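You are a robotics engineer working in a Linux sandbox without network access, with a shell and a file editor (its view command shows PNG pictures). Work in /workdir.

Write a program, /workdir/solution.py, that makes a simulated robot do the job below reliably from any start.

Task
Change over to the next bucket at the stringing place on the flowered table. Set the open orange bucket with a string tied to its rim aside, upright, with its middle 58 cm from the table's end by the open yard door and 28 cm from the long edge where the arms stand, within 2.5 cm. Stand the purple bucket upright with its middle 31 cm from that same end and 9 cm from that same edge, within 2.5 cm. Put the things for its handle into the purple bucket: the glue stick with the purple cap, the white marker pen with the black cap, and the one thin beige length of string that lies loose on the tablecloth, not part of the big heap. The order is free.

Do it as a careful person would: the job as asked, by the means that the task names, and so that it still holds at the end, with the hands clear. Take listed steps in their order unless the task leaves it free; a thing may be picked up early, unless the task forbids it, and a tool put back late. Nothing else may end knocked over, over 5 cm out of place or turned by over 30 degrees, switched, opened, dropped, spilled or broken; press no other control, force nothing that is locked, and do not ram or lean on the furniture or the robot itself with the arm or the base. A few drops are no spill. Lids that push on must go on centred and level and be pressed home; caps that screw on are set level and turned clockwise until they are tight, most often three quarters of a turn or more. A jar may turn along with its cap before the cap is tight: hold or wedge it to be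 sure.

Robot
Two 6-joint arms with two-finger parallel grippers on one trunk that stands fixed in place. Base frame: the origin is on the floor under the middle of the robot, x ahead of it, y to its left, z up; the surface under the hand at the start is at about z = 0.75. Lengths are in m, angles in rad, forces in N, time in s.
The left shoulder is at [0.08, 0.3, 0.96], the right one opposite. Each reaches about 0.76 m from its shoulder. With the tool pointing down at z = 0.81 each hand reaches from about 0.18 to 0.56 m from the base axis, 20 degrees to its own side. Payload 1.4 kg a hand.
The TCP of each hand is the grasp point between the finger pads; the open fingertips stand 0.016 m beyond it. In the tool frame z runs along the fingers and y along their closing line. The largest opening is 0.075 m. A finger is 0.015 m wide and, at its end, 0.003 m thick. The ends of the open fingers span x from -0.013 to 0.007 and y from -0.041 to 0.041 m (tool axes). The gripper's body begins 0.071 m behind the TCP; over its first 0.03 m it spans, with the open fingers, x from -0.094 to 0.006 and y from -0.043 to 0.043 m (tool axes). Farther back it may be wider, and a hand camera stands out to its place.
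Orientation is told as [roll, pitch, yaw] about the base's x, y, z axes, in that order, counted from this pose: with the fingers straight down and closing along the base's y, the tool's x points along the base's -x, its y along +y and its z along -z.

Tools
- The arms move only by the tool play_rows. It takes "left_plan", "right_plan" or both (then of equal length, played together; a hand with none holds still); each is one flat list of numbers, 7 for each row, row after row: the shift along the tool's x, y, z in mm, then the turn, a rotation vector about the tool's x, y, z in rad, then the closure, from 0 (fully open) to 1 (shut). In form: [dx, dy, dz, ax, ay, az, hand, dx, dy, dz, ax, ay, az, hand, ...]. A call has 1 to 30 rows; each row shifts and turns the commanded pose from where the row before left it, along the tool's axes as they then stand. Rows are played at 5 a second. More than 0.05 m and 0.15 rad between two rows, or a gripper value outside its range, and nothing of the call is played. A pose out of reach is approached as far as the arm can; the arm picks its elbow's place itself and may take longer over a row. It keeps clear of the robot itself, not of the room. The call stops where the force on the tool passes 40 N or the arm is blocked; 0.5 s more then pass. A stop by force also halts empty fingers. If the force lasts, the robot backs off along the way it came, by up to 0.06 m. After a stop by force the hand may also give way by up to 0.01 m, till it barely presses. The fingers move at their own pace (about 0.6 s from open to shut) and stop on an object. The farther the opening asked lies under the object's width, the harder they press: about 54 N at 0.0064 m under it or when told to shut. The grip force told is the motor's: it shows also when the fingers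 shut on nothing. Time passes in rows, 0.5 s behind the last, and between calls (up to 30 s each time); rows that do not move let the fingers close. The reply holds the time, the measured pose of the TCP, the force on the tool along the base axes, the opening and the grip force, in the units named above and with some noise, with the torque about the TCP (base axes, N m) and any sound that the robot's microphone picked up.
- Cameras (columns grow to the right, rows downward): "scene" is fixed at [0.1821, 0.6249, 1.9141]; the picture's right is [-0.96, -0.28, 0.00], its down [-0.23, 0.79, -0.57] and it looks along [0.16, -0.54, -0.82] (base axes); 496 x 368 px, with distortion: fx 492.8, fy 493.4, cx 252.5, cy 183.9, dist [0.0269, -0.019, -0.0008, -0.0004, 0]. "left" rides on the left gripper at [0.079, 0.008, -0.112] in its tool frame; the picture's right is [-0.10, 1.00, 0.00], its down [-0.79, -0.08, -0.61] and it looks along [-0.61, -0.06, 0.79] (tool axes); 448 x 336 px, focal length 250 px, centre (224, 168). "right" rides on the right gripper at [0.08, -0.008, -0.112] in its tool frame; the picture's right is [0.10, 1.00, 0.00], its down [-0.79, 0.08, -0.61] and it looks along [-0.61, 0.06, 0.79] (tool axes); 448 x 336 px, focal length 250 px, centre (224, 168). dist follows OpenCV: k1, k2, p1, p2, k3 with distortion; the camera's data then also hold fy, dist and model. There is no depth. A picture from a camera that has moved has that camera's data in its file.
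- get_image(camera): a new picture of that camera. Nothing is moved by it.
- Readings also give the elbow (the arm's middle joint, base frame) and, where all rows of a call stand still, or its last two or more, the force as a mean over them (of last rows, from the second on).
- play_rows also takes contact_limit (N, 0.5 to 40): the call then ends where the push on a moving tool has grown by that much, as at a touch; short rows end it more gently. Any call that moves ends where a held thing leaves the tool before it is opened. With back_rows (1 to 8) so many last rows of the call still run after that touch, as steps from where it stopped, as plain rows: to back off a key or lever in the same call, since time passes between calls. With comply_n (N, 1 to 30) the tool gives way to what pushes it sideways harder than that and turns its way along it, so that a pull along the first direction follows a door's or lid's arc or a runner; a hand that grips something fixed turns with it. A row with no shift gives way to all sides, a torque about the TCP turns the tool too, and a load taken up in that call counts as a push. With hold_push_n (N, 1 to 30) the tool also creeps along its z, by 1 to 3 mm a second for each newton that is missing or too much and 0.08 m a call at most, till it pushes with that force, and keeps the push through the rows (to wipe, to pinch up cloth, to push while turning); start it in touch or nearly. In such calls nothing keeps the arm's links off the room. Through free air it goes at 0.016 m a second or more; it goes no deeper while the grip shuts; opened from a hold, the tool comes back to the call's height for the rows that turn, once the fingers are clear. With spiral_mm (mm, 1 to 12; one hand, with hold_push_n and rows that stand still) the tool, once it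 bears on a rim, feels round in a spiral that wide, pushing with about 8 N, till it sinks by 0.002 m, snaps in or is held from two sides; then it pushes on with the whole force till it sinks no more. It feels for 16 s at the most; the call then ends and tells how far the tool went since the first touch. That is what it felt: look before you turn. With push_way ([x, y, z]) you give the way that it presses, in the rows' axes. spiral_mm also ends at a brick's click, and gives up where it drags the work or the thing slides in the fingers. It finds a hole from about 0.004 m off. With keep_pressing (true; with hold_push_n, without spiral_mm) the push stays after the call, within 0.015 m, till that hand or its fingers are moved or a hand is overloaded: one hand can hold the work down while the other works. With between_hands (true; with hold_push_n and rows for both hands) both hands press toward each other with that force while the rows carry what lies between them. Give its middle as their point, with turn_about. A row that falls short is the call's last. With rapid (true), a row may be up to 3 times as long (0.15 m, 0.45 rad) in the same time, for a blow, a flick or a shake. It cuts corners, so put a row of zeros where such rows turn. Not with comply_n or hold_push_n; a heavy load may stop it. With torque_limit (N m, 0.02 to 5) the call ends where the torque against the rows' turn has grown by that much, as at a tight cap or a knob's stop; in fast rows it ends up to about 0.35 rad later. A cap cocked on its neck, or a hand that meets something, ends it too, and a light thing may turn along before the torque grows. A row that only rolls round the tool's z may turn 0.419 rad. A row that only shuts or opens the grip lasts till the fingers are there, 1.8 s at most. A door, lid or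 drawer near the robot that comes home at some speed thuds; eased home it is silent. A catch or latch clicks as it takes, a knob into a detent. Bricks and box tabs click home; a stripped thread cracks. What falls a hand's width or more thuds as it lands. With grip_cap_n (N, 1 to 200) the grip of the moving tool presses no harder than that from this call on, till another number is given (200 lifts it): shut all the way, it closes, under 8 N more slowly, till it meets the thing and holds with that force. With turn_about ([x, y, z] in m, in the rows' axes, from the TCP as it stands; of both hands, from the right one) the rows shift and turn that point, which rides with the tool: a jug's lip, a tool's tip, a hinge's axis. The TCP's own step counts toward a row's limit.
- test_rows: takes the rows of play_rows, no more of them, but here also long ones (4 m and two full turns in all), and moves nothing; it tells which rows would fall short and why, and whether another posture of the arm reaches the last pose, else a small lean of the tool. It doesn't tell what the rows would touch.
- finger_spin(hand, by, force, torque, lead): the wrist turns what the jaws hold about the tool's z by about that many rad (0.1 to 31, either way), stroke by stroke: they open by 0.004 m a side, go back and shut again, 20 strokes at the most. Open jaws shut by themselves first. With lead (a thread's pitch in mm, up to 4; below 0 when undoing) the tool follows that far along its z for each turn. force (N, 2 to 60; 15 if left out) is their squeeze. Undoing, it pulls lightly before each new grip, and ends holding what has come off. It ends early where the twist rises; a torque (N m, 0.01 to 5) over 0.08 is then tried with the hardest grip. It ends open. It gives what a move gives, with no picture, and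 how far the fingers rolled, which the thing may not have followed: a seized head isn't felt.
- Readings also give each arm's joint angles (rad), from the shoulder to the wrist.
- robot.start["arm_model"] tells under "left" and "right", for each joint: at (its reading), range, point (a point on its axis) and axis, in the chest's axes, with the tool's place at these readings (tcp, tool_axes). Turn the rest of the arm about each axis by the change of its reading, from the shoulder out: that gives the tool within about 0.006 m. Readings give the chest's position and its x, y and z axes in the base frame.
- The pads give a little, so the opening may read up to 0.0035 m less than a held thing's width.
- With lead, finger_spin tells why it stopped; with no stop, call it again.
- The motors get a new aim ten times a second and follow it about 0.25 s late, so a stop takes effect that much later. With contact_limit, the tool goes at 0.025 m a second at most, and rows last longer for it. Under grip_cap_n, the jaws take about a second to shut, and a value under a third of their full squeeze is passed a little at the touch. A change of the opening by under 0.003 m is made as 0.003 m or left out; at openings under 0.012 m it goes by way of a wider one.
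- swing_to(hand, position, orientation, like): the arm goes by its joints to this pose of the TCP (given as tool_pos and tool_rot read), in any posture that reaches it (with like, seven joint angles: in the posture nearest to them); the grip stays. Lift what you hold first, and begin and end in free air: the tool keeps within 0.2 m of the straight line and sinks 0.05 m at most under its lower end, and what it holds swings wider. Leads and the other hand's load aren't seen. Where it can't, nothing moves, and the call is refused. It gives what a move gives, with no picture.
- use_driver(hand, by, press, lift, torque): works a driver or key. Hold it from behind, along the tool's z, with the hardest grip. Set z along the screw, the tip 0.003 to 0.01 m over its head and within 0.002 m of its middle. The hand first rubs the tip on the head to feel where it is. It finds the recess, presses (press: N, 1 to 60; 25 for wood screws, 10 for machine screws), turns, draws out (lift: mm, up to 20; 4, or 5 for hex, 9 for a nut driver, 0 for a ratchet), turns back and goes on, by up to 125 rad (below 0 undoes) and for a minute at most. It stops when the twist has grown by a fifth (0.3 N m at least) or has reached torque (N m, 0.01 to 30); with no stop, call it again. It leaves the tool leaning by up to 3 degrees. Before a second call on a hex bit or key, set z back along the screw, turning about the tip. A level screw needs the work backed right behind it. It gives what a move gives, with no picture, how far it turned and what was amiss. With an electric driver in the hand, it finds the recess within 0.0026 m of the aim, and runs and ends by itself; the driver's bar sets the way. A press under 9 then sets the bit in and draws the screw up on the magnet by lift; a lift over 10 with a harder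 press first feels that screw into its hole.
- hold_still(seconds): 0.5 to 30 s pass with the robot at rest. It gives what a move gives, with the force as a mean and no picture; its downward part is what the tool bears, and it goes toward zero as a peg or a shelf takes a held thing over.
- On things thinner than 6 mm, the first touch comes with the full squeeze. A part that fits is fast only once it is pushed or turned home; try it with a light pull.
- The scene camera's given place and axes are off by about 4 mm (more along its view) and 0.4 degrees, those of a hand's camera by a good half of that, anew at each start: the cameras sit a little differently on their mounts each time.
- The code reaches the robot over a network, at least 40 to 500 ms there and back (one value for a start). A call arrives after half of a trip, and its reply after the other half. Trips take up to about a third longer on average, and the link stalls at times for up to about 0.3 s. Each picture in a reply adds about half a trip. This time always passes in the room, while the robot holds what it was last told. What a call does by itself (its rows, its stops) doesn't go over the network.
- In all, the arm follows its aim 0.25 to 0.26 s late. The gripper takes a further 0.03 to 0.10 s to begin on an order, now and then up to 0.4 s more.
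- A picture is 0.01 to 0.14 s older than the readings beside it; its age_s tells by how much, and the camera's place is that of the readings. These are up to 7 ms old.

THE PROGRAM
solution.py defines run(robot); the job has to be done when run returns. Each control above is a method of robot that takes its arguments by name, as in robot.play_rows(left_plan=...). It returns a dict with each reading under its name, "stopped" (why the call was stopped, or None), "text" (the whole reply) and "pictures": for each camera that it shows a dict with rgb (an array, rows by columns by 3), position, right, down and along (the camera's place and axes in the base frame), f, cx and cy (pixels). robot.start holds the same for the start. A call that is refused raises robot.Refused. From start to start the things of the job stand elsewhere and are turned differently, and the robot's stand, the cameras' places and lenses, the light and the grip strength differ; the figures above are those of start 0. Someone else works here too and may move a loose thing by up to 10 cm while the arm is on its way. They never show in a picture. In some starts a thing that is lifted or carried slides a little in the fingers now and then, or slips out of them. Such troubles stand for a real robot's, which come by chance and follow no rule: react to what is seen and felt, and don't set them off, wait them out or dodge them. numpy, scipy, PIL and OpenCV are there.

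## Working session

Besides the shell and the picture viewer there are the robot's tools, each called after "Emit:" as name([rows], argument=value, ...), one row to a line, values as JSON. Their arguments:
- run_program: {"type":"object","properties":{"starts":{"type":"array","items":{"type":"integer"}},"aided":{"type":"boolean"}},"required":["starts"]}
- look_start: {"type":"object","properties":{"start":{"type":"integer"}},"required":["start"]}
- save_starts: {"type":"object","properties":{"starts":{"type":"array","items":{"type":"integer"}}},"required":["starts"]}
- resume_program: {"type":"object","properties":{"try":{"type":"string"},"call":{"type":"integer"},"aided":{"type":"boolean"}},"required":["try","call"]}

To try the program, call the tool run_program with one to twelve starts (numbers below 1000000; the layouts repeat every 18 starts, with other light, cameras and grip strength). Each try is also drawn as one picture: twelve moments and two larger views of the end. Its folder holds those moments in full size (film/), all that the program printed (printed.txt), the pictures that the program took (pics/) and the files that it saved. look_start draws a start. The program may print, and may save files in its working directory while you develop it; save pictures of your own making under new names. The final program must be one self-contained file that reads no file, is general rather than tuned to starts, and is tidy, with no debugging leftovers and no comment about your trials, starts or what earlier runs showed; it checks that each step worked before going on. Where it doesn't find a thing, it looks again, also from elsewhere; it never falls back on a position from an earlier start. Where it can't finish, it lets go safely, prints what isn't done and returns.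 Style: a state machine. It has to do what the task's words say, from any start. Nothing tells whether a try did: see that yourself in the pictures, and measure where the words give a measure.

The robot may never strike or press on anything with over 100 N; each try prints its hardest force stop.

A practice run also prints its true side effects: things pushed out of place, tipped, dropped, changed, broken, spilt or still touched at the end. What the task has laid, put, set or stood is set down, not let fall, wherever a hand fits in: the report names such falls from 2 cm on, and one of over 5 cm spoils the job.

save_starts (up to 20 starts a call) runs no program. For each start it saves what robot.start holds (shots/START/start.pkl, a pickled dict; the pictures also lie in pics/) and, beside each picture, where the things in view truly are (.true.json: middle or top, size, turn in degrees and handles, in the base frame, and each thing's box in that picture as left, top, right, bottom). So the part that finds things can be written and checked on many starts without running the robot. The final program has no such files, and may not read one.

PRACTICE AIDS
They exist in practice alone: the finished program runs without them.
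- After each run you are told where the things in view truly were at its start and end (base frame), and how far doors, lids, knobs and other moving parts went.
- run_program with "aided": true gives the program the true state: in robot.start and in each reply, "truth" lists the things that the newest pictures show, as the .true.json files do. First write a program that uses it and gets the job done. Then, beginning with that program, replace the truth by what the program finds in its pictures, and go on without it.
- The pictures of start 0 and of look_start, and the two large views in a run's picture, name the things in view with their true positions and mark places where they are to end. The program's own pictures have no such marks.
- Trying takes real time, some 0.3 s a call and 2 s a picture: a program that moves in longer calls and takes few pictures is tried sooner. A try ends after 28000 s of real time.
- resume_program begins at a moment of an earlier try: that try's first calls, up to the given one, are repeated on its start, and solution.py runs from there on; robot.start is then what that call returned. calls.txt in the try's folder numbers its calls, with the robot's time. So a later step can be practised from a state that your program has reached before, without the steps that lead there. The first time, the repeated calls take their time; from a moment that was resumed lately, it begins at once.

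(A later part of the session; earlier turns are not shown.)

```bash
cd /workdir; wc -l dev/*; cat dev/build.sh; cat dev/hooks.py; cat dev/p1_base.py
```

```text
   42 dev/base0.py
    4 dev/build.sh
   16 dev/exp1.py
   42 dev/exp2.py
   59 dev/hooks.py
  294 dev/p1_base.py
  289 dev/p2_pictures.py
  408 dev/p3_things.py
  328 dev/p4_arm.py
  426 dev/p5_job.py
 1908 total
#!/bin/sh
cd /workdir/dev; cat p1_base.py p2_pictures.py p3_things.py p4_arm.py p5_job.py > /workdir/solution.py
[ "$1" = final ] || cat hooks.py $2 >> /workdir/solution.py
python -c "compile(open('/workdir/solution.py').read(),'s','exec')"


# ---- development hooks
import pickle as _pk, time as _tm, builtins as _bi, traceback as _tb
_dbg = open('dbg.txt', 'w'); _log = []; _J = {}
def dbg(*a): _bi.print(*a, file=_dbg, flush=True)
def print(*a): _bi.print(*a); dbg('  !!', *a)
def mm(v): return '-' if v is None else np.round(np.asarray(v) * 1000).astype(int).tolist()
def dg(v): return np.round(np.degrees(v), 1).tolist()
def att_of(P):
    R = axes_of(P); return dg(Rotation.from_matrix(R @ FINGERS_DOWN).as_euler('xyz')[::-1] * (1, -1, 1))
_NAMES = {'paper bucket with a string': 'O', 'paper bucket': 'P', 'glue stick': 'G', 'marker pen': 'M', 'stray string': 'S'}
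def _picture(self, camera, reply=None, _f=Link.picture):
    fresh = reply is None
    reply = reply or self.robot.get_image(camera=camera)
    p = _f(self, camera, reply)
    if fresh:
        _log.append(dict(cam=camera, pic=reply['pictures'][camera], state={k: v for k, v in self.readings.items() if k not in ('pictures', 'text', 'truth')}, truth=reply.get('truth'), tag=_J.get('state'), obj=p))
        dbg('  pic', len(_log) - 1, camera, ' '.join(f"{_NAMES[t['name']]}{mm(t['centre'])}t{t.get('tilt')}" for t in reply.get('truth') or [] if t['name'] in _NAMES).replace(', ', ','))
    return p
Link.picture = _picture
def _play(self, _f=Link.play, **a):
    r = _f(self, **a)
    if r: dbg('  stop:', r, a.get('contact_limit'))
    return r
Link.play = _play
def _look(self, cloth, _f=Arm.look):
    e = self.error.copy(); p = _f(self, cloth)
    dbg('   at', mm(place_of(self.pose)), att_of(self.pose), 'err', mm(self.error[:3]), dg(self.error[3:]), 'NOREG' if (e == self.error).all() else '', 'mount', mm(self.mount.trials[self.mount.scores.argmax()]))
    return p
Arm.look = _look
def _feel(self, z, beyond, _f=Arm.feel_down):
    r = _f(self, z, beyond); dbg('   feel', mm(r), 'at', mm(place_of(self.pose)), 'F', self.link.readings[self.side + '_force']); return r
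Arm.feel_down = _feel
def _summary(j):
    r = j.room
    return ' '.join(f'{n}{mm(t.centre)}' for n, t in zip('OPSGM', r.buckets + r.items)).replace(', ', ',')
for _s in State:
    if _s is State.DONE: continue
    def _wrap(self, _f=getattr(Job, _s.name.lower()), _n=_s.name):
        _J['state'] = _n; t = _tm.process_time()
        dbg(_n, getattr(self.thing, 'name', ''), 't', self.link.readings['clock'])
        try: return _f(self)
        finally:
            if _n == 'SURVEY': dbg('   corner', mm(self.room.table.corner), dg(self.room.table.yaw), 'stacks', [mm(s.centre) for s in self.room.stacks], 'heap', len(self.room.heap.balls))
            if _n in ('SURVEY', 'SET_BUCKET_DOWN', 'FIND_ITEM', 'REACH_ITEM', 'INSPECT', 'RECOVER', 'REACH_BUCKET'): dbg('   ', _summary(self), 'cpu', round(_tm.process_time() - t, 1))
            if _n in ('REACH_BUCKET', 'REACH_ITEM', 'CARRY_ITEM') and self.plan.arm:
                P = self.plan.poses.reshape(-1, 4, 4)
                dbg('   plan', round(self.plan.cost, 2), self.plan.arm.side, *[(mm(place_of(p)), att_of(p)) for p in (P[(0, -1), :] if len(P) > 1 else P)])
            if _n.startswith(('GRIP', 'CARRY')): dbg('   gap', self.arm.gap)
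    setattr(Job, _s.name.lower(), _wrap)
def run(robot):
    job = Job(robot)
    try: job.run()
    except Exception: dbg(_tb.format_exc()); _bi.print(_tb.format_exc()[-600:])
    for e in _log:
        p = e.pop('obj'); e['camera'] = p.camera; e['valid'] = np.packbits(p.valid); e['cast'] = p.cast
    r = job.room
    _pk.dump(dict(start=robot.start, log=_log, corner=r.table.corner, yaw=r.table.yaw, stacks=[s.centre for s in r.stacks], heap=r.heap.balls), open('log.pkl', 'wb'))
"""Changes over to the next bucket at the stringing place.

The orange bucket is set aside, the purple one is stood at the stringing place, and the loose
string, the glue stick and the marker pen are put into it.

Everything is measured in the scene camera's frame. Each picture of a hand camera is matched
against the tablecloth's pattern, which tells how far that hand truly is from its readings.
Poses are 4 x 4 matrices, spheres are rows of x, y, z and radius, units are m, rad and N.
"""
from collections import Counter, namedtuple
from enum import Enum, auto

import cv2
import numpy as np
from scipy import ndimage, sparse
from scipy.optimize import least_squares
from scipy.sparse.csgraph import dijkstra
from scipy.spatial.distance import cdist
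from scipy.spatial.transform import Rotation

# The job. A place is (from the long edge by the arms, from the end by the yard door).
ORANGE_PLACE = (0.28, 0.58)
PURPLE_PLACE = (0.09, 0.31)
PLACE_TOLERANCE = 0.025

# Sizes of the things.
TABLE_Z = 0.75
BUCKET_FOOT, BUCKET_RIM, BUCKET_HEIGHT = 0.062, 0.0855, 0.15
RIM_Z = TABLE_Z + BUCKET_HEIGHT
FLOOR_Z = TABLE_Z + 0.006
STACK_HEIGHT = 0.19
STRING_LENGTH = 0.19

# The robot.
FULL_GAP = 0.075
TIP_LENGTH = 0.016
SHOULDER_OFFSET, UPPER_ARM, FOREARM, WRIST = 0.02, 0.264, 0.252, 0.074
ELBOW_OFFSET = 0.24
TCP_FROM_WRIST = np.array([0.044, 0.0, 0.166])
JOINT_LOW = np.array([-1.6, -0.7, 0.62, -1.48, -1.3, -1.98])
JOINT_HIGH = np.array([1.6, 1.9, 2.9, 1.48, 1.3, 1.98])
PLATFORM = np.array([[-0.2, -0.43, 0.81], [0.162, 0.43, 0.87]])

UP = np.array([0.0, 0.0, 1.0])
FINGERS_DOWN = np.diag([-1.0, 1.0, -1.0])
NO_SPHERES = np.zeros((0, 4))


class Setback(Exception):
    """A step did not work out; the job steps back and goes on from what it then sees."""


# ---------------------------------------------------------------------------------- geometry

def norm(vectors):
    return np.linalg.norm(vectors, axis=-1)


def unit(vectors):
    return vectors / np.maximum(norm(vectors), 1e-9)[..., None]


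def heading(angle):
    """Level unit vector at this angle from the x axis."""
    angle = np.asarray(angle, float)
    return np.stack([np.cos(angle), np.sin(angle), np.zeros_like(angle)], -1)


def bearing(vectors):
    return np.arctan2(vectors[..., 1], vectors[..., 0])


def at_height(points, z):
    points = np.asarray(points, float)
    return np.stack(np.broadcast_arrays(points[..., 0], points[..., 1], z), -1)


def apart(one, other):
    """Distance as seen from above."""
    return norm(np.asarray(one)[..., :2] - np.asarray(other)[..., :2])


def turn(vector):
    return Rotation.from_rotvec(vector).as_matrix()


def turn_vector(matrix):
    return Rotation.from_matrix(matrix).as_rotvec()


def attitude(yaw, pitch=0.0, roll=0.0):
    """Tool axes; with a positive pitch the fingers point away from the camera's side."""
    angles = np.stack(np.broadcast_arrays(roll, -np.asarray(pitch), yaw), -1)
    return Rotation.from_euler('xyz', angles).as_matrix() @ FINGERS_DOWN


def make_pose(position, axes):
    position, axes = np.asarray(position), np.asarray(axes)
    pose = np.zeros(np.broadcast_shapes(position.shape[:-1], axes.shape[:-2]) + (4, 4))
    pose[..., :3, :3], pose[..., :3, 3], pose[..., 3, 3] = axes, position, 1.0
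    return pose


def place_of(pose):
    return pose[..., :3, 3]


def axes_of(pose):
    return pose[..., :3, :3]


def shifted(pose, by):
    return make_pose(place_of(pose) + by, axes_of(pose))


def nudged(pose, by):
    """The pose shifted by by[:3] and turned about its own origin by by[3:]."""
    return make_pose(place_of(pose) + by[:3], turn(by[3:]) @ axes_of(pose))


def difference(pose, target):
    """The nudge that takes the pose to the target."""
    return np.r_[place_of(target) - place_of(pose), turn_vector(axes_of(target) @ axes_of(pose).T)]


def carried(pose, rows):
    """Points or spheres given in the frame of each pose, in the base frame."""
    points = rows[..., :3] @ np.swapaxes(axes_of(pose), -1, -2) + place_of(pose)[..., None, :]
    rest = np.broadcast_to(rows[..., 3:], points.shape[:-1] + (rows.shape[-1] - 3,))
    return np.concatenate([points, rest], -1)


def spheres_at(points, radius):
    points = np.asarray(points, float)
    radii = np.broadcast_to(radius, points.shape[:-1])
    return np.concatenate([points, radii[..., None]], -1)


def combinations(*ranges):
    """One flat array for each range, together running through all combinations."""
    return [grid.ravel() for grid in np.meshgrid(*ranges, indexing='ij')]


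def degrees(first, last, step):
    return np.radians(np.arange(first, last + step / 2, step))


def ramp(values, low, high):
    """0 at low, 1 at high, straight in between."""
    return np.clip((values - low) / (high - low), 0.0, 1.0)


def steps_along(poses, length, angle=0.12):
    """Poses at most this far apart that lead from the first of the given ones through the rest."""
    steps = []
    for start, end in zip(poses, poses[1:]):
        change = difference(start, end)
        count = int(max(norm(change[:3]) / length, norm(change[3:]) / angle)) + 1
        steps += [nudged(start, change * (i + 1) / count) for i in range(count)]
    return np.array(steps)


# ------------------------------------------------------------------------------------ shapes

class Cone:
    """A round, tapering thing that stands on the table: a bucket, or a stack of upturned ones."""

    def __init__(self, centre, foot, top, height, hollow=False):
        self.centre = centre
        self.foot, self.top, self.height, self.hollow = foot, top, height, hollow

    def radius_at(self, z):
        return self.foot + (self.top - self.foot) * ramp(z, TABLE_Z, TABLE_Z + self.height)

    def distance(self, points):
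        radius, rise = apart(points, self.centre), points[..., 2] - TABLE_Z
        flare = self.top - self.foot
        share = ((radius - self.foot) * flare + rise * self.height) / (flare**2 + self.height**2)
        share = np.clip(share, 0.0, 1.0)
        side = np.hypot(radius - self.foot - share * flare, rise - share * self.height)
        if self.hollow:
            return side
        ends = np.maximum(rise - self.height, -rise)
        return np.where(radius < self.radius_at(points[..., 2]), np.maximum(ends, -side), side)

    def spheres(self):
        heights = TABLE_Z + np.linspace(0.02, self.height, 4)
        return spheres_at(at_height(self.centre, heights), self.radius_at(heights))

    def moved_to(self, centre):
        return Cone(centre, self.foot, self.top, self.height, self.hollow)

    def wall_share(self, picture, colour):
        """How much of the outer wall that the picture should show has this colour."""
        angle, z = combinations(degrees(0, 355, 5), TABLE_Z + np.linspace(0.05, 0.135, 6))
        points = at_height(self.centre + self.radius_at(z)[:, None] * heading(angle), z)
        normals = heading(angle) - (self.top - self.foot) / self.height * UP
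        facing = (unit(picture.eye - points) * normals).sum(-1) > 0.12
        return picture.sample(colour * picture.valid, points[facing]).sum() / max(facing.sum(), 40)


class Lump:
    """A thing of any shape, as a set of spheres."""

    def __init__(self, spheres):
        self.balls = spheres

    def distance(self, points):
        least = np.full(points.shape[:-1], np.inf)
        spheres = self.spheres()
        if len(spheres):
            low, high = spheres[:, :3].min(0), spheres[:, :3].max(0)
            least = norm(points - np.clip(points, low, high)) - spheres[:, 3].max()
            near = least < 0.08
            least[near] = (cdist(points[near], spheres[:, :3]) - spheres[:, 3]).min(-1)
        return least

    def spheres(self):
        return self.balls


def clearance(spheres, obstacles):
    """Least distance of each set of spheres from the obstacles and the robot's platform."""
    points = spheres[..., :3]
    least = norm(points - np.clip(points, *PLATFORM))
    for obstacle in obstacles:
        least = np.minimum(least, obstacle.distance(points))
    return (least - spheres[..., 3]).min(-1)


def hand_spheres(gap):
    """The fingers, the gripper's body and the camera, in the tool frame."""
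    half = gap / 2
    finger = [(-0.001, 0.002, 0.013, 0.003), (-0.002, 0.003, 0.0, 0.005),
              (-0.016, 0.002, 0.0, 0.004), (-0.002, 0.006, -0.018, 0.007),
              (-0.03, 0.004, -0.016, 0.005), (-0.005, 0.011, -0.037, 0.01),
              (-0.042, 0.006, -0.033, 0.007), (-0.056, 0.008, -0.048, 0.007)]
    rows = [(x, side * (half + y), z, r) for side in (-1, 1) for x, y, z, r in finger]
    for x in np.linspace(-0.08, -0.006, 5):
        rows += [(x, y * (half + 0.027), -0.06, 0.008) for y in (-1, -0.33, 0.33, 1)]
    for x in np.linspace(-0.086, -0.002, 5):
        rows += [(x, y, -0.078, 0.008) for y in (-0.035, 0.035)]
    rows += [(-0.044, 0.0, z, 0.032) for z in (-0.11, -0.14, -0.17)]
    rows += [(x, 0.0, -0.119 - 0.07 * x, 0.008) for x in np.linspace(0.0, 0.075, 6)]
    rows += [(0.091, y, -0.125, 0.018) for y in (-0.008, 0.008)]
    return np.array(rows)


# -------------------------------------------------------------------------------- kinematics

def inverse_kinematics(base, poses):
    """Heading, shoulder, elbow, wrist pitch, lean and roll for each pose, and if it is in reach."""
    axes = axes_of(poses)
    x, y, z = axes[..., 0], axes[..., 1], axes[..., 2]
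    wrist = place_of(poses) - axes @ TCP_FROM_WRIST - base
    course = bearing(wrist)
    outward, across = heading(course), heading(course + np.pi / 2)
    lean = np.arcsin(np.clip((z * across).sum(-1), -1.0, 1.0))
    pitch = np.arctan2((z * outward).sum(-1), -z[..., 2])
    front = outward * np.cos(pitch)[..., None] + UP * np.sin(pitch)[..., None]
    roll = np.arctan2((front * y).sum(-1), -(front * x).sum(-1))
    out = (wrist * outward).sum(-1) - SHOULDER_OFFSET - WRIST * np.sin(pitch)
    up = wrist[..., 2] + WRIST * np.cos(pitch)
    cosine = (out**2 + up**2 - UPPER_ARM**2 - FOREARM**2) / (2 * UPPER_ARM * FOREARM)
    bend = np.arccos(np.clip(cosine, -1.0, 1.0))
    shoulder = np.arctan2(out, up) - np.arctan2(FOREARM * np.sin(bend),
                                                UPPER_ARM + FOREARM * np.cos(bend))
    elbow = bend + ELBOW_OFFSET
    joints = np.stack([course, shoulder, elbow, np.pi - pitch - shoulder - elbow, lean, roll], -1)
    return joints, ((joints > JOINT_LOW) & (joints < JOINT_HIGH)).all(-1)


def forward_kinematics(base, joints):
    """The tool's pose for each set of joints, and spheres round the forearm and the wrist."""
    course, shoulder, elbow, wrist, lean, roll = np.moveaxis(joints, -1, 0)[..., None]
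    outward, across = heading(course[..., 0]), heading(course[..., 0] + np.pi / 2)

    def link(angle):
        return np.sin(angle) * outward + np.cos(angle) * UP

    elbow_at = base + SHOULDER_OFFSET * outward + UPPER_ARM * link(shoulder)
    hinge_at = elbow_at + FOREARM * link(shoulder + elbow - ELBOW_OFFSET)
    hanging, front = link(shoulder + elbow + wrist), link(shoulder + elbow + wrist - np.pi / 2)
    wrist_at = hinge_at + WRIST * hanging
    sideways = np.cos(lean) * across - np.sin(lean) * hanging
    axes = np.stack([np.sin(roll) * sideways - np.cos(roll) * front,
                     np.cos(roll) * sideways + np.sin(roll) * front,
                     np.cos(lean) * hanging + np.sin(lean) * across], -1)
    links = np.stack([(elbow_at + hinge_at) / 2, hinge_at, wrist_at + 0.025 * front,
                      wrist_at + 0.055 * front], -2)
    return (make_pose(wrist_at + axes @ TCP_FROM_WRIST, axes),
            spheres_at(links, np.array([0.04, 0.045, 0.037, 0.037])))
```

```bash
cd /workdir; cat dev/p2_pictures.py
```

```text
# ---------------------------------------------------------------------------------- pictures

class Grid:
    """A level raster; rows run along x and columns along y."""

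    def __init__(self, low, high, pitch):
        self.low, self.pitch = np.array(low[:2], float), pitch
        self.shape = tuple(np.ceil((np.array(high[:2]) - self.low) / pitch).astype(int))

    @classmethod
    def around(cls, point, reach, pitch):
        return cls(point[:2] - reach, point[:2] + reach, pitch)

    def points(self, cells, z=TABLE_Z):
        return at_height(self.low + np.asarray(cells) * self.pitch, z)

    def all_points(self, z=TABLE_Z):
        return self.points(np.moveaxis(np.indices(self.shape), 0, -1), z)

    def cell(self, point):
        cell = np.round((point[:2] - self.low) / self.pitch).astype(int)
        return tuple(np.clip(cell, 0, np.array(self.shape) - 1))


WORK_AREA = Grid((0.1, -0.75), (1.0, 0.65), 0.002)


def smooth(image, sigma):
    return cv2.GaussianBlur(np.asarray(image, np.float32), (0, 0), sigma)


def peak_of(scores):
    """Place of the highest score, to a fraction of a cell; None if it lies on the border."""
    i, j = np.unravel_index(scores.argmax(), scores.shape)
    if not (0 < i < scores.shape[0] - 1 and 0 < j < scores.shape[1] - 1):
        return None
    lines = np.array([scores[i - 1:i + 2, j], scores[i, j - 1:j + 2]])
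    curvature = np.minimum(lines[:, 0] - 2 * lines[:, 1] + lines[:, 2], -1e-9)
    return (i, j) + 0.5 * (lines[:, 0] - lines[:, 2]) / curvature


class Picture:
    """An undistorted picture with its camera's pose, and its colours freed from their cast.

    red is about 0.6 on the cloth's ground and near 0 on white, grey and black things. blue is 0 on
    the cloth, positive on purple, negative on beige and orange. light is 0 on the cloth's ground.
    """

    def __init__(self, data, cast):
        rgb = np.ascontiguousarray(data['rgb'], np.uint8)
        self.lens = np.array([[data['f'], 0.0, data['cx']],
                              [0.0, data.get('fy', data['f']), data['cy']], [0.0, 0.0, 1.0]])
        self.camera = make_pose(data['position'],
                                np.column_stack([data['right'], data['down'], data['along']]))
        self.valid = np.ones(rgb.shape[:2], bool)
        if data.get('dist') is not None:
            maps = cv2.initUndistortRectifyMap(self.lens, np.array(data['dist'], float), None,
                                               self.lens, rgb.shape[1::-1], cv2.CV_32FC1)
            rgb = cv2.remap(rgb, *maps, cv2.INTER_CUBIC, borderMode=cv2.BORDER_REPLICATE)
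            self.valid = cv2.remap(np.float32(self.valid), *maps, cv2.INTER_LINEAR) > 0.99
        logs = np.log(smooth(rgb, 0.6) + 4)
        red = logs[..., 0] - logs[..., 1]
        blue = logs[..., 2] - logs[..., 1] - 0.18 * red
        self.ground = (red > 0.32) & (red < 1.0) & (np.abs(blue) < 0.22) & (logs[..., 0] > 3.5)
        self.cast = cast
        if self.ground.mean() > 0.03:
            self.cast = (np.percentile(red[self.ground], 65) - 0.6, np.median(blue[self.ground]),
                         np.median(logs[..., 0][self.ground]))
        self.red, self.blue, self.light = (
            np.float32(value - part) for value, part in zip((red, blue, logs[..., 0]), self.cast))

    @property
    def eye(self):
        return place_of(self.camera)

    def project(self, points):
        seen = (points - self.eye) @ axes_of(self.camera) @ self.lens.T
        return seen[..., :2] / np.maximum(seen[..., 2:], 1e-3)

    def rays(self, pixels=None):
        if pixels is None:
            pixels = np.moveaxis(np.indices(self.valid.shape)[::-1], 0, -1)
        return at_height(pixels, 1.0) @ (axes_of(self.camera) @ np.linalg.inv(self.lens)).T

    def hit(self, rays, z):
        """Where the rays meet a level plane."""
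        return self.eye + rays * ((z - self.eye[2]) / np.minimum(rays[..., 2:], -1e-3))

    def sample(self, image, points):
        """The image's values where these points show; 0 outside the picture."""
        pixels = np.moveaxis(self.project(points)[..., ::-1], -1, 0)
        return ndimage.map_coordinates(np.float32(image), pixels, order=1)

    def top_view(self, image, grid, z=TABLE_Z):
        plane = np.column_stack([(0, grid.pitch, 0), (grid.pitch, 0, 0),
                                 at_height(grid.low, z) - self.eye])
        return cv2.warpPerspective(np.float32(image), self.lens @ axes_of(self.camera).T @ plane,
                                   (int(grid.shape[1]), int(grid.shape[0])),
                                   flags=cv2.INTER_LINEAR | cv2.WARP_INVERSE_MAP)

    def steep(self, slope):
        """Pixels that show something other than the hand and look down at least this steeply."""
        return self.valid & (unit(self.rays())[..., 2] < -np.sin(slope))

    def covered_by(self, cones):
        """Pixels that show one of these cones."""
        rays = self.rays()[::2, ::2]
        covered = np.zeros(rays.shape[:2], np.uint8)
        for cone in cones:
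            for z in TABLE_Z + np.linspace(0.0, cone.height + 0.004, 16):
                covered |= apart(self.hit(rays, z), cone.centre) < cone.radius_at(z) + 0.006
        return cv2.resize(covered, self.valid.shape[::-1]) > 0

    def outline(self, points):
        """Mask of the points' convex outline, and its area with what lies outside the picture."""
        hull = cv2.convexHull(np.int32(np.clip(self.project(points), -2000, 2000) * 16))
        mask = cv2.fillConvexPoly(np.zeros(self.valid.shape, np.uint8), hull, 1, shift=4)
        return mask, cv2.contourArea(hull) / 256

    def clothness(self):
        excess = np.exp(self.light) - np.exp(self.light - self.red)
        return ramp(excess, 0.05, 0.4) * ramp(np.abs(self.blue), 0.3, 0.18)

    def whiteness(self):
        green = self.light - self.red
        return ramp(green - cv2.blur(green, (61, 61)), 0.1, 0.45) * ramp(self.red, 0.26, 0.14)

    def blackness(self):
        shortfall = cv2.morphologyEx(self.light, cv2.MORPH_BLACKHAT, np.ones((41, 41)))
        return ramp(shortfall, 0.4, 0.85) * ramp(self.red, 0.45, 0.3) * ramp(self.blue, -0.3, -0.2)

    def purpleness(self):
        return ramp(self.blue, 0.15, 0.3) * ramp(self.red, 0.05, 0.2)

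    def orangeness(self):
        return ramp(self.blue, -0.3, -0.5) * ramp(self.red, 0.5, 0.75)

    def beigeness(self):
        return ramp(self.blue, -0.17, -0.3) * ramp(self.red, 0.6, 0.48)

    def threads(self):
        """Pixels on thin beige lines over the cloth or over white."""
        blue = smooth(self.blue, 1.2)
        xx, xy, yy = (cv2.Sobel(blue, cv2.CV_32F, *order) / 4 for order in ((2, 0), (1, 1), (0, 2)))
        ridge = (xx + yy) / 2 + np.hypot((xx - yy) / 2, xy) - np.hypot(*np.gradient(blue)) / 2
        noise = np.median(np.abs(xx[self.valid]))
        labels = ndimage.label(ridge > max(0.009, 3 * noise), np.ones((3, 3)))[0]
        strong = np.unique(labels[ridge > max(0.018, 6 * noise)])
        coloured = np.abs(cv2.medianBlur(np.uint8(np.clip(128 + 200 * self.blue, 0, 255)), 13) - 128.0)
        plain = cv2.erode(np.uint8((coloured < 34) & self.valid), np.ones((9, 9))) > 0
        return np.isin(labels, strong[strong > 0]) & plain

    def circles(self, radius, z):
        """Centres of the level, white-edged circles of this size and height, the best first."""
        grid = WORK_AREA
        seen = cv2.erode(np.float32(self.top_view(self.steep(0.3), grid, z) > 0.99), np.ones((5, 5)))
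        slopes = np.gradient(smooth(self.top_view(self.light - self.red, grid, z), 0.7))
        strength = seen / np.sqrt(slopes[0]**2 + slopes[1]**2 + 0.05**2)
        white = self.top_view(ramp(self.red, 0.3, 0.18) * ramp(np.abs(self.blue), 0.3, 0.18), grid, z)
        size = int(radius / grid.pitch) + 4
        offsets = np.mgrid[-size:size + 1, -size:size + 1] * grid.pitch
        beyond = np.hypot(*offsets) - radius

        def mean(image, weights, total):
            return cv2.filter2D(np.float32(image), -1, weights / total.sum(),
                                borderType=cv2.BORDER_CONSTANT)

        ring, disc = np.exp(-0.5 * (beyond / 0.0015)**2), np.float32(beyond < -0.004)
        edge = -sum(mean(slope * strength, ring * offset / radius, ring)
                    for slope, offset in zip(slopes, offsets))
        scores = edge / np.maximum(mean(seen, ring, ring), 0.55)
        scores *= mean(white * seen, disc, disc) > 0.75 * mean(seen, disc, disc)
        centres = []
        while scores.max() > 0.4 and (peak := peak_of(scores)) is not None:
            centres.append(grid.points(peak))
            cv2.circle(scores, tuple(int(v) for v in peak[::-1]), int(1.5 * size), 0.0, -1)
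        return centres


class ClothMap:
    """The tablecloth's pattern from above, as the scene camera has seen it."""

    PATCH = 12

    def __init__(self):
        self.pattern = np.zeros(WORK_AREA.shape, np.float32)
        self.known = np.zeros(WORK_AREA.shape, bool)

    def add(self, picture, hidden):
        fresh = ~self.known
        self.pattern[fresh] = picture.top_view(picture.red, WORK_AREA)[fresh]
        self.known |= picture.top_view(picture.steep(0.4) & ~hidden, WORK_AREA) > 0.99

    def matches(self, picture, usable, search, stride):
        """Pairs of places: where patches of the picture seem to lie, and where they do lie."""
        half, wide = self.PATCH, self.PATCH + search
        view = picture.top_view(smooth(picture.red, 1.0), WORK_AREA)
        size = (2 * half + 1,) * 2
        usable = (self.known & (cv2.blur(picture.top_view(usable, WORK_AREA), size) > 0.99)
                  & (cv2.blur(picture.top_view(picture.ground, WORK_AREA), size) > 0.3))
        seeming, true = [], []
        for i, j in np.argwhere(usable[wide:-wide:stride, wide:-wide:stride]) * stride + wide:
            patch = view[i - half:i + half + 1, j - half:j + half + 1]
            scores = cv2.matchTemplate(self.pattern[i - wide:i + wide + 1, j - wide:j + wide + 1],
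                                       patch, cv2.TM_CCOEFF_NORMED)
            peak = peak_of(scores)
            if peak is not None and scores.max() > 0.75 and patch.std() > 0.03:
                seeming.append((i, j))
                true.append(peak + (i - search, j - search))
        return [WORK_AREA.points(np.reshape(cells, (-1, 2))) for cells in (seeming, true)]

    def locate(self, picture, tool, doubt, mount):
        """The tool's true pose from its camera's picture, or None; tool is a guess within doubt."""
        def misses(nudge):
            camera = nudged(tool, nudge) @ mount
            rays = sights @ axes_of(camera).T
            spots = place_of(camera) + rays * (TABLE_Z - place_of(camera)[2]) / rays[:, 2:]
            return (spots - true)[:, :2]

        def residuals(nudge, scale):
            miss = misses(nudge)
            weight = 1 / np.hypot(1.0, norm(miss) / scale) / (0.0003 * np.sqrt(len(miss) + 30))
            return np.r_[(miss * weight[:, None]).ravel(), nudge / doubt]

        nudge = np.zeros(6)
        picture.camera = tool @ mount
        usable = picture.steep(0.45)
        for search, stride, scales in ((24, 10, (0.03, 0.008, 0.003)), (6, 8, (0.003, 0.0015))):
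            picture.camera = nudged(tool, nudge) @ mount
            seeming, true = self.matches(picture, usable, search, stride)
            if len(true) < 10:
                return None
            sights = (seeming - picture.eye) @ axes_of(picture.camera)
            for scale in scales:
                nudge = least_squares(residuals, nudge, args=(scale,), x_scale=doubt).x
        agreeing = true[norm(misses(nudge)) < 0.0025, :2]
        if len(agreeing) < max(12, 0.5 * len(true)) or norm(agreeing.std(0)) < 0.03:
            return None
        return nudged(tool, nudge)


class Mount:
    """Where a hand camera sits on its tool, refined by how its pictures show the open fingers."""

    # Outline of a finger: x, y beyond half the gap, z, and the way out of the finger in y and z.
    FINGER = np.array([(0.001, 0.0004, 0.016, -1, 0), (-0.006, 0.0, 0.014, -1, 0),
                       (-0.014, 0.0006, 0.008, -1, 0), (-0.025, 0.0011, -0.003, -1, 0),
                       (-0.04, 0.0015, -0.022, -1, 0), (0.005, 0.0043, 0.013, 1, 0),
                       (0.005, 0.0055, 0.006, 1, 0), (0.005, 0.0069, -0.002, 1, 0),
                       (0.005, 0.0095, -0.012, 1, 0), (0.005, 0.0144, -0.024, 1, 0),
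                       (0.005, 0.0188, -0.034, 1, 0), (0.005, 0.002, 0.016, 0, 1.5),
                       (0.005, 0.003, 0.016, 0, 1.5)])
    FINGER_ROOT = np.array([(0.005, 0.035, -0.053), (0.005, 0.0, -0.053), (-0.06, 0.0, -0.05),
                            (-0.06, 0.035, -0.053)])
    RAIL = np.column_stack(combinations((-0.09, 0.003), (-0.05, 0.05), (-0.085, -0.052)))

    def __init__(self, given):
        self.given = given
        across = np.linspace(-0.006, 0.006, 13)
        self.trials = np.column_stack(combinations(across, across, np.linspace(-0.016, 0.016, 27)))
        self.scores = -norm(self.trials / (0.006, 0.006, 0.012))**2

    @property
    def pose(self):
        return shifted(self.given, axes_of(self.given) @ self.trials[self.scores.argmax()])

    @staticmethod
    def on_finger(points, gap, side):
        return (points + (0.0, gap / 2, 0.0)) * (1, side, 1)

    def learn(self, picture, gap):
        picture.camera = self.given
        step = 0.0008 * np.column_stack([np.zeros(len(self.FINGER)), self.FINGER[:, 3:]])
        shifts = (self.trials @ axes_of(self.given).T)[:, None]
        for side in (-1, 1):
            outside, inside = (
                picture.sample(picture.light, self.on_finger(edge, gap, side) - shifts)
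                for edge in (self.FINGER[:, :3] + step, self.FINGER[:, :3] - step))
            self.scores += np.clip(outside - inside, -0.2, 1.0).sum(-1)

    def mask_hand(self, picture, gap):
        picture.camera = self.pose
        hand = picture.outline(self.RAIL)[0]
        for side in (-1, 1):
            for part in (self.FINGER[:, :3], np.r_[self.FINGER[(4, 10), :3], self.FINGER_ROOT]):
                hand |= picture.outline(self.on_finger(part, gap, side))[0]
        picture.valid &= cv2.dilate(hand, np.ones((9, 9))) == 0
```

```bash
cd /workdir; cat dev/p3_things.py
```

```text
# ------------------------------------------------------------------------------------ things

def grid_graph(costs):
    """Links neighbouring cells of finite cost; returns the graph and its cells."""
    cells = np.argwhere(np.isfinite(costs))
    numbers = np.full(np.add(costs.shape, 4), -1)
    numbers[tuple((cells + 2).T)] = np.arange(len(cells))
    own = costs[tuple(cells.T)]
    starts, ends, weights = [], [], []
    for step in ((0, 1), (1, 0), (1, 1), (1, -1), (1, 2), (1, -2), (2, 1), (2, -1)):
        other = numbers[tuple((cells + 2 + step).T)]
        linked = np.flatnonzero(other >= 0)
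        starts.append(linked)
        ends.append(other[linked])
        weights.append(np.hypot(*step) * (own[linked] + own[other[linked]]) / 2)
    links = (np.concatenate(weights), (np.concatenate(starts), np.concatenate(ends)))
    return sparse.csr_matrix(links, shape=(len(cells),) * 2), cells


def traced(previous, last):
    """The nodes of a shortest path, from its source to the given one."""
    path = [last]
    while previous[path[-1]] >= 0:
        path.append(previous[path[-1]])
    return path[::-1]


def resampled(points, spacing):
    lengths = np.r_[0.0, np.cumsum(norm(np.diff(points, axis=0)))]
    stations = np.linspace(0.0, lengths[-1], int(lengths[-1] / spacing + 1.5) + 1)
    return np.column_stack([np.interp(stations, lengths, column) for column in points.T])


class Table:
    """The table's corner between the arms' long edge and the end by the yard door, on their left."""

    def __init__(self):
        self.edges = np.zeros((2,) + WORK_AREA.shape, np.float32)
        self.corner = None
        self.yaw = 0.0

    def add(self, picture, hidden):
        """Collects edges. Only a camera over the table tells: others also see the cloth hang."""
        seen = np.float32(picture.top_view(picture.steep(0.4) & ~hidden, WORK_AREA) > 0.99)
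        cloth = picture.top_view(picture.clothness(), WORK_AREA)
        for axis, inward in enumerate((1, -1)):
            def mean(image, first, last):
                weights = np.zeros(51)
                weights[25 + inward * np.arange(first, last + 1)] = 1 / (last - first + 1)
                return ndimage.correlate1d(image, weights, axis, mode='constant')

            step = np.maximum(mean(cloth, 1, 3) - mean(cloth, -3, -1), 0.0)
            over = inward * (picture.eye - WORK_AREA.all_points())[..., axis] > 0.015
            self.edges[axis] += (step * ramp(mean(cloth, -25, -3), 0.2, 0.04)
                                 * (mean(seen, -20, 4) > 0.99) * over)
        self.fit()

    def fit(self):
        marks = [(WORK_AREA.points(np.argwhere(edge > 0.1)), edge[edge > 0.1]) for edge in self.edges]

        def line(axis, yaw):
            """Offset of the best line at this yaw, and the length of edge that supports it."""
            points, weights = marks[axis]
            offsets = points @ heading(yaw + axis * np.pi / 2)
            votes, bins = np.histogram(offsets, 1200, (-1.2, 1.2), weights=weights)
            votes = ndimage.gaussian_filter1d(votes, 1.0)
            near = np.abs(offsets - bins[votes.argmax()] - 0.001) < 0.007
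            offset = (offsets * weights)[near].sum() / max(weights[near].sum(), 1e-9)
            return offset, votes.max() * WORK_AREA.pitch

        yaw = max(degrees(-8, 8, 0.2), key=lambda yaw: line(0, yaw)[1] + line(1, yaw)[1])
        (long_edge, long_support), (end, end_support) = line(0, yaw), line(1, yaw)
        if long_support > 0.08 and end_support > 0.05:
            self.yaw = yaw
            self.corner = long_edge * heading(yaw) + end * heading(yaw + np.pi / 2) + TABLE_Z * UP

    def point(self, place):
        return self.corner + place[0] * heading(self.yaw) - place[1] * heading(self.yaw + np.pi / 2)

    def places(self, points):
        offsets = points - self.corner
        return np.stack([offsets @ heading(self.yaw), -offsets @ heading(self.yaw + np.pi / 2)], -1)

    def inset(self, points):
        """How far the points lie inside the two edges."""
        return self.places(points).min(-1)


class Heap(Lump):
    """The big heap of string: what looks broadly beige from every side."""

    def __init__(self):
        super().__init__(NO_SPHERES)
        self.views = np.zeros(WORK_AREA.shape)
        self.beige = np.zeros(WORK_AREA.shape)

    def add(self, picture, hidden):
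        seen = picture.top_view(picture.steep(0.4) & ~hidden, WORK_AREA) > 0.99
        self.views += seen
        self.beige += seen & (picture.top_view(picture.beigeness(), WORK_AREA) > 0.5)

    def fit(self, table):
        area = (self.beige > 0.7 * self.views) & (table.inset(WORK_AREA.all_points()) > 0.0)
        area = cv2.morphologyEx(np.uint8(area), cv2.MORPH_CLOSE, np.ones((5, 5)))
        depth = np.minimum(ndimage.distance_transform_edt(area) * WORK_AREA.pitch, 0.055)
        balls = []
        while depth.max() > 0.007 and len(balls) < 40:
            cell = np.unravel_index(depth.argmax(), depth.shape)
            balls.append((*WORK_AREA.points(cell), depth[cell]))
            reach = max(depth[cell], 0.015) / WORK_AREA.pitch
            cv2.circle(depth, (int(cell[1]), int(cell[0])), int(reach), 0.0, -1)
        self.balls = np.reshape(balls, (-1, 4))


class Bucket(Cone):
    """An open bucket; it is held by its wall, just under the rim."""

    GAP = 0.044
    LEAN = np.radians(11)
    LIFT = 0.04

    def __init__(self, name, colour, place):
        super().__init__(None, BUCKET_FOOT, BUCKET_RIM, BUCKET_HEIGHT, hollow=True)
        self.name, self.colour, self.place = name, colour, place

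    def grips(self, centres, inward, side, pitch):
        """Poses that hold the wall where inward is the angle from it towards the centre."""
        z = RIM_Z - 0.013
        axes = (attitude(inward - side * np.pi / 2, 0.0, side * self.LEAN)
                @ turn(np.multiply.outer(-pitch, (0.0, 1.0, 0.0))))
        return make_pose(at_height(centres - (self.radius_at(z) - 0.002) * heading(inward), z), axes)


class Stick(Lump):
    """A round stick with a coloured cap and a white body; axis points towards the cap."""

    GAP = 0.05

    def __init__(self, name, length, radius, cap_length, body_length, colour, stands):
        super().__init__(None)
        self.name, self.length, self.radius = name, length, radius
        self.colour, self.stands = colour, stands
        neck = length / 2 - cap_length
        self.parts = ((neck, length / 2), (neck - body_length, neck))
        self.centre = self.axis = None

    @property
    def upright(self):
        return self.axis[2] > 0.9

    def spheres(self):
        reach = self.length / 2 - 0.6 * self.radius
        return spheres_at(self.centre + np.outer(np.linspace(-reach, reach, 7), self.axis),
                          self.radius)

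    def match(self, picture, maps, usable, centre, axis):
        """For the cap and the body: how much their colour stands out there, and how much shows."""
        side = unit(np.cross(axis, (0.6, 0.0, 0.8)))
        angles = degrees(0, 330, 30)[:, None]
        ring = np.cos(angles) * side + np.sin(angles) * np.cross(axis, side)

        def outline(part, extra):
            ends = np.outer((part[0] - extra, part[1] + extra), axis)[:, None]
            return picture.outline((centre + ends + (self.radius + extra) * ring).reshape(-1, 3))

        shapes = [outline(part, 0.0) for part in self.parts]
        front = int((picture.eye - centre) @ axis < 0)
        contrasts, shares = [], []
        for index, (part, colour, (mask, area)) in enumerate(zip(self.parts, maps, shapes)):
            shown = mask & usable
            shares.append(cv2.countNonZero(shown) / max(area, 1.0))
            inside = shown if index == front else shown & ~shapes[front][0]
            around = outline(part, 0.005)[0] & usable & ~inside
            contrasts.append(cv2.mean(colour, inside)[0] - cv2.mean(colour, around)[0])
        return np.array(contrasts), np.minimum(shares, 1.0)

    def refine(self, score, centre, axis):
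        """Shifts and turns a guess as long as that raises its score."""
        best = score(centre, axis)
        for step in (0.006, 0.003, 0.0015, 0.0007):
            for _ in range(6):
                trials = [(centre + step * way, axis) for way in heading(degrees(0, 300, 60))]
                if axis[2] < 0.9:
                    trials += [(centre, turn(way * step * 12 * UP) @ axis) for way in (-1, 1)]
                scores = [score(*trial) for trial in trials]
                if max(scores) <= best:
                    break
                best, (centre, axis) = max(scores), trials[np.argmax(scores)]
        return centre, axis

    def guesses(self, picture, caps, table):
        """For each spot of the cap's colour on the table, the ways the stick may stand or lie."""
        cap = np.mean(self.parts[0])
        postures = [(self.radius, heading(degrees(0, 350, 10)))]
        if self.stands:
            postures.append((self.length / 2 + cap, [UP]))
        for height, axes in postures:
            spots = smooth(picture.top_view(caps, WORK_AREA, TABLE_Z + height), 3.0)
            spots *= table.inset(WORK_AREA.all_points()) > -0.01
            for _ in range(4):
                cell = np.unravel_index(spots.argmax(), spots.shape)
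                if spots[cell] < 0.3:
                    break
                yield [(WORK_AREA.points(cell, TABLE_Z + height) - cap * axis, axis) for axis in axes]
                cv2.circle(spots, (int(cell[1]), int(cell[0])), 18, 0.0, -1)

    def find(self, picture, room, partly=False):
        """Looks for the stick on the table; with partly, only where it was, and a part will do."""
        usable = np.uint8(picture.steep(0.35) & ~picture.covered_by(room.cones()))
        maps = np.float32(self.colour(picture)), np.float32(picture.whiteness())

        def score(centre, axis):
            contrasts, shares = self.match(picture, maps, usable, centre, axis)
            return (contrasts * ramp(shares, 0.0, 0.3)).sum()

        if partly:
            starts = [(self.centre, self.axis)]
        else:
            starts = [max(group, key=lambda guess: score(*guess))
                      for group in self.guesses(picture, maps[0] * usable, room.table)]
            starts = sorted(starts, key=lambda guess: -score(*guess))[:3]
        fits = [self.refine(score, *start) for start in starts]
        for centre, axis in sorted(fits, key=lambda fit: -score(*fit)):
            contrasts, shares = self.match(picture, maps, usable, centre, axis)
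            shown = shares > (0.3 if partly else 0.55)
            if ((shown.any() if partly else shown.all()) and (contrasts > (0.42, 0.33))[shown].all()
                    and room.table.inset(centre) > 0.0):
                self.centre, self.axis = centre, axis
                return True
        return False

    def shows_in(self, picture, opening):
        """Whether a fair piece of the cap shows among these pixels."""
        area = cv2.morphologyEx(np.uint8((self.colour(picture) > 0.6) & opening), cv2.MORPH_OPEN,
                                np.ones((5, 5)))
        return area.sum() > 100

    def grips(self):
        """Poses that hold the stick, each with how awkward it is."""
        if self.upright:
            yaw, pitch = combinations(degrees(0, 345, 15), degrees(-15, 45, 15))
            position = self.centre + (self.length / 2 - 0.014) * UP
            return make_pose(position, attitude(yaw, pitch)), np.abs(pitch - 0.2)
        yaw, offset, pitch = combinations(bearing(self.axis) + np.array([0.0, np.pi]),
                                          np.linspace(-1, 1, 7) * (self.length / 2 - 0.017),
                                          degrees(-25, 35, 10))
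        positions = at_height(self.centre + offset[:, None] * heading(yaw), TABLE_Z + TIP_LENGTH)
        return make_pose(positions, attitude(yaw, pitch)), 0.3 * np.abs(pitch)

    def load(self, grip):
        """The held stick in the tool frame."""
        return carried(np.linalg.inv(grip), self.spheres())

    def releases(self, load, centre, yaws):
        """Poses that put the held stick into a bucket, each with how far it would then fall."""
        yaw, pitch, ahead, drop = combinations(yaws, degrees(-15, 45, 5),
                                               np.linspace(-0.042, 0.042, 15),
                                               (0.0, 0.006, 0.012, 0.02, 0.03, 0.045))
        axes = attitude(yaw, pitch)
        middle, half = axes @ load[:, :3].mean(0), axes @ (load[-1, :3] - load[0, :3]) / 2
        height = np.abs(half[:, 2]) + self.radius + drop
        positions = at_height(centre + ahead[:, None] * heading(yaw), FLOOR_Z + height) - middle
        stays_up = unit(half)[:, 2] > np.cos(0.06)
        rest = max(self.radius, 0.4 * (self.length - BUCKET_FOOT))
        falls = np.where(stays_up & self.stands, drop, drop + 0.4 * np.maximum(height - drop - rest, 0))
        return make_pose(positions, axes), falls


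class String(Lump):
    """The loose string, as points a centimetre apart."""

    name = 'loose string'
    GAP = 0.036
    SPACING = 0.01
    upright = False

    def __init__(self):
        super().__init__(None)
        self.points = self.centre = None

    def spheres(self):
        return spheres_at(self.points, 0.002)

    def find(self, picture, room, partly=False):
        """Looks for the string on the table; with partly, only where it was, and a part will do."""
        points = WORK_AREA.all_points()
        usable = picture.steep(0.5) & ~picture.covered_by(room.cones())
        threads = picture.top_view(cv2.dilate(np.uint8(picture.threads() & usable), np.ones((2, 2))),
                                   WORK_AREA, TABLE_Z + 0.001) > 0.3
        found = points[threads]
        threads[threads] = ((room.table.inset(found) > 0.003) & (room.heap.distance(found) > 0.03)
                            & (apart(found, room.orange.centre) > BUCKET_RIM + 0.015))
        labels = ndimage.label(cv2.dilate(np.uint8(threads), np.ones((4, 4))), np.ones((3, 3)))[0]
        lines = [self.middle_line(labels == label, threads)
                 for label in np.flatnonzero(np.bincount(labels.ravel()) > 80)[1:]]
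        if partly:
            return any((apart(line[:, None], self.points).min(1) < 0.008).sum() >= 4 for line in lines)
        line = max(lines, key=len, default=())
        if len(line) < 7:
            return False
        self.points, self.centre = line, line[len(line) // 2]
        return True

    def middle_line(self, area, threads):
        """The longest way through the area, keeping to the threads."""
        graph, cells = grid_graph(np.where(area, 2.0 - smooth(threads, 1.0), np.inf))
        first = dijkstra(graph, False, 0).argmax()
        lengths, previous = dijkstra(graph, False, first, return_predecessors=True)
        path = cells[traced(previous, lengths.argmax())]
        path = ndimage.uniform_filter1d(path.astype(float), 5, axis=0, mode='nearest')
        return resampled(WORK_AREA.points(path), self.SPACING)

    def shows_in(self, picture, opening):
        return (picture.threads() & opening).sum() > 60

    def grips(self):
        """Poses that pinch the string, best at its middle and across it."""
        count = len(self.points)
        index, twist, flip, pitch = combinations(np.arange(2, count - 2), degrees(-40, 40, 20),
                                                 (0.0, np.pi), degrees(-10, 30, 10))
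        yaw = bearing(self.points[index + 2] - self.points[index - 2]) + twist + flip
        poses = make_pose(at_height(self.points[index], TABLE_Z + TIP_LENGTH), attitude(yaw, pitch))
        return poses, 0.3 * np.abs(index - (count - 1) / 2) + 2 * twist**2 + np.abs(pitch - 0.1)

    def load(self, grip):
        """The space that the string takes as it hangs from the fingers, in the tool frame."""
        index = apart(self.points, place_of(grip)).argmin()
        leg = STRING_LENGTH - self.SPACING * min(index, len(self.points) - 1 - index)
        depths = TIP_LENGTH + np.linspace(0.02, leg - 0.02, 5)
        return spheres_at(np.outer(depths, (0.0, 0.0, 1.0)), 0.02)

    def releases(self, load, centre, yaws):
        """Poses that lay the string into a bucket, each with how far it would then fall."""
        yaw, pitch, ahead, height = combinations(yaws, degrees(-10, 30, 10),
                                                 np.linspace(-0.05, 0.02, 8),
                                                 np.linspace(0.04, 0.13, 10))
        positions = at_height(centre + ahead[:, None] * heading(yaw), FLOOR_Z + height)
        return make_pose(positions, attitude(yaw, pitch)), (height - 0.04) / 2


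class Room:
    """What is known of the table and the things on it."""

    def __init__(self):
        self.cloth, self.table, self.heap = ClothMap(), Table(), Heap()
        self.orange = Bucket('orange bucket', Picture.orangeness, ORANGE_PLACE)
        self.purple = Bucket('purple bucket', Picture.purpleness, PURPLE_PLACE)
        self.string = String()
        self.glue = Stick('glue stick', 0.097, 0.0122, 0.042, 0.055, Picture.purpleness, True)
        self.marker = Stick('marker pen', 0.135, 0.009, 0.049, 0.079, Picture.blackness, False)
        self.buckets = (self.orange, self.purple)
        self.items = (self.string, self.glue, self.marker)
        self.stacks = []
        self.stowed = []

    def cones(self):
        return [bucket for bucket in self.buckets if bucket.centre is not None] + self.stacks

    def obstacles(self, *but):
        sticks = [stick for stick in (self.glue, self.marker) if stick.centre is not None]
        return [thing for thing in self.cones() + sticks + [self.heap] if thing not in but]

    def loose_items(self):
        """The items that are known to be on the table."""
        return [item for item in self.items if item.centre is not None and item not in self.stowed]

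    def miss(self, bucket):
        return apart(bucket.centre, self.table.point(bucket.place))

    def items_in_bucket(self, picture):
        ring = self.purple.centre + (BUCKET_RIM - 0.008) * heading(degrees(0, 350, 10))
        opening = (picture.outline(at_height(ring, RIM_Z))[0] > 0) & picture.valid
        return [item for item in self.items if item.shows_in(picture, opening)]

    def find_buckets(self, picture):
        """Notes the buckets that the picture shows, told apart by colour or else by place."""
        seen = {}
        for centre in picture.circles(BUCKET_RIM, RIM_Z):
            shares = [bucket.moved_to(centre).wall_share(picture, bucket.colour(picture))
                      for bucket in self.buckets]
            distances = [np.inf if bucket.centre is None else apart(bucket.centre, centre)
                         for bucket in self.buckets]
            if min(distances) < 0.03:
                seen.setdefault(self.buckets[np.argmin(distances)], centre)
            elif max(shares) > 0.1 + 2 * min(shares):
                seen.setdefault(self.buckets[np.argmax(shares)], centre)
            elif min(distances) < 0.12:
                seen.setdefault(self.buckets[np.argmin(distances)], centre)
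        for bucket, centre in seen.items():
            bucket.centre = centre
        return list(seen)

    def find_stacks(self, picture):
        for centre in picture.circles(BUCKET_FOOT, TABLE_Z + STACK_HEIGHT):
            stack = Cone(centre, BUCKET_RIM + 0.005, BUCKET_FOOT, STACK_HEIGHT)
            if (stack.wall_share(picture, picture.orangeness()) > 0.15
                    and all(apart(centre, cone.centre) > 0.12 for cone in self.cones())):
                self.stacks.append(stack)

    def study(self, picture):
        """Takes in all that stands on the table, its cloth and its edges."""
        self.find_buckets(picture)
        self.find_stacks(picture)
        hidden = picture.covered_by(self.cones())
        for layer in (self.cloth, self.table, self.heap):
            layer.add(picture, hidden)
```

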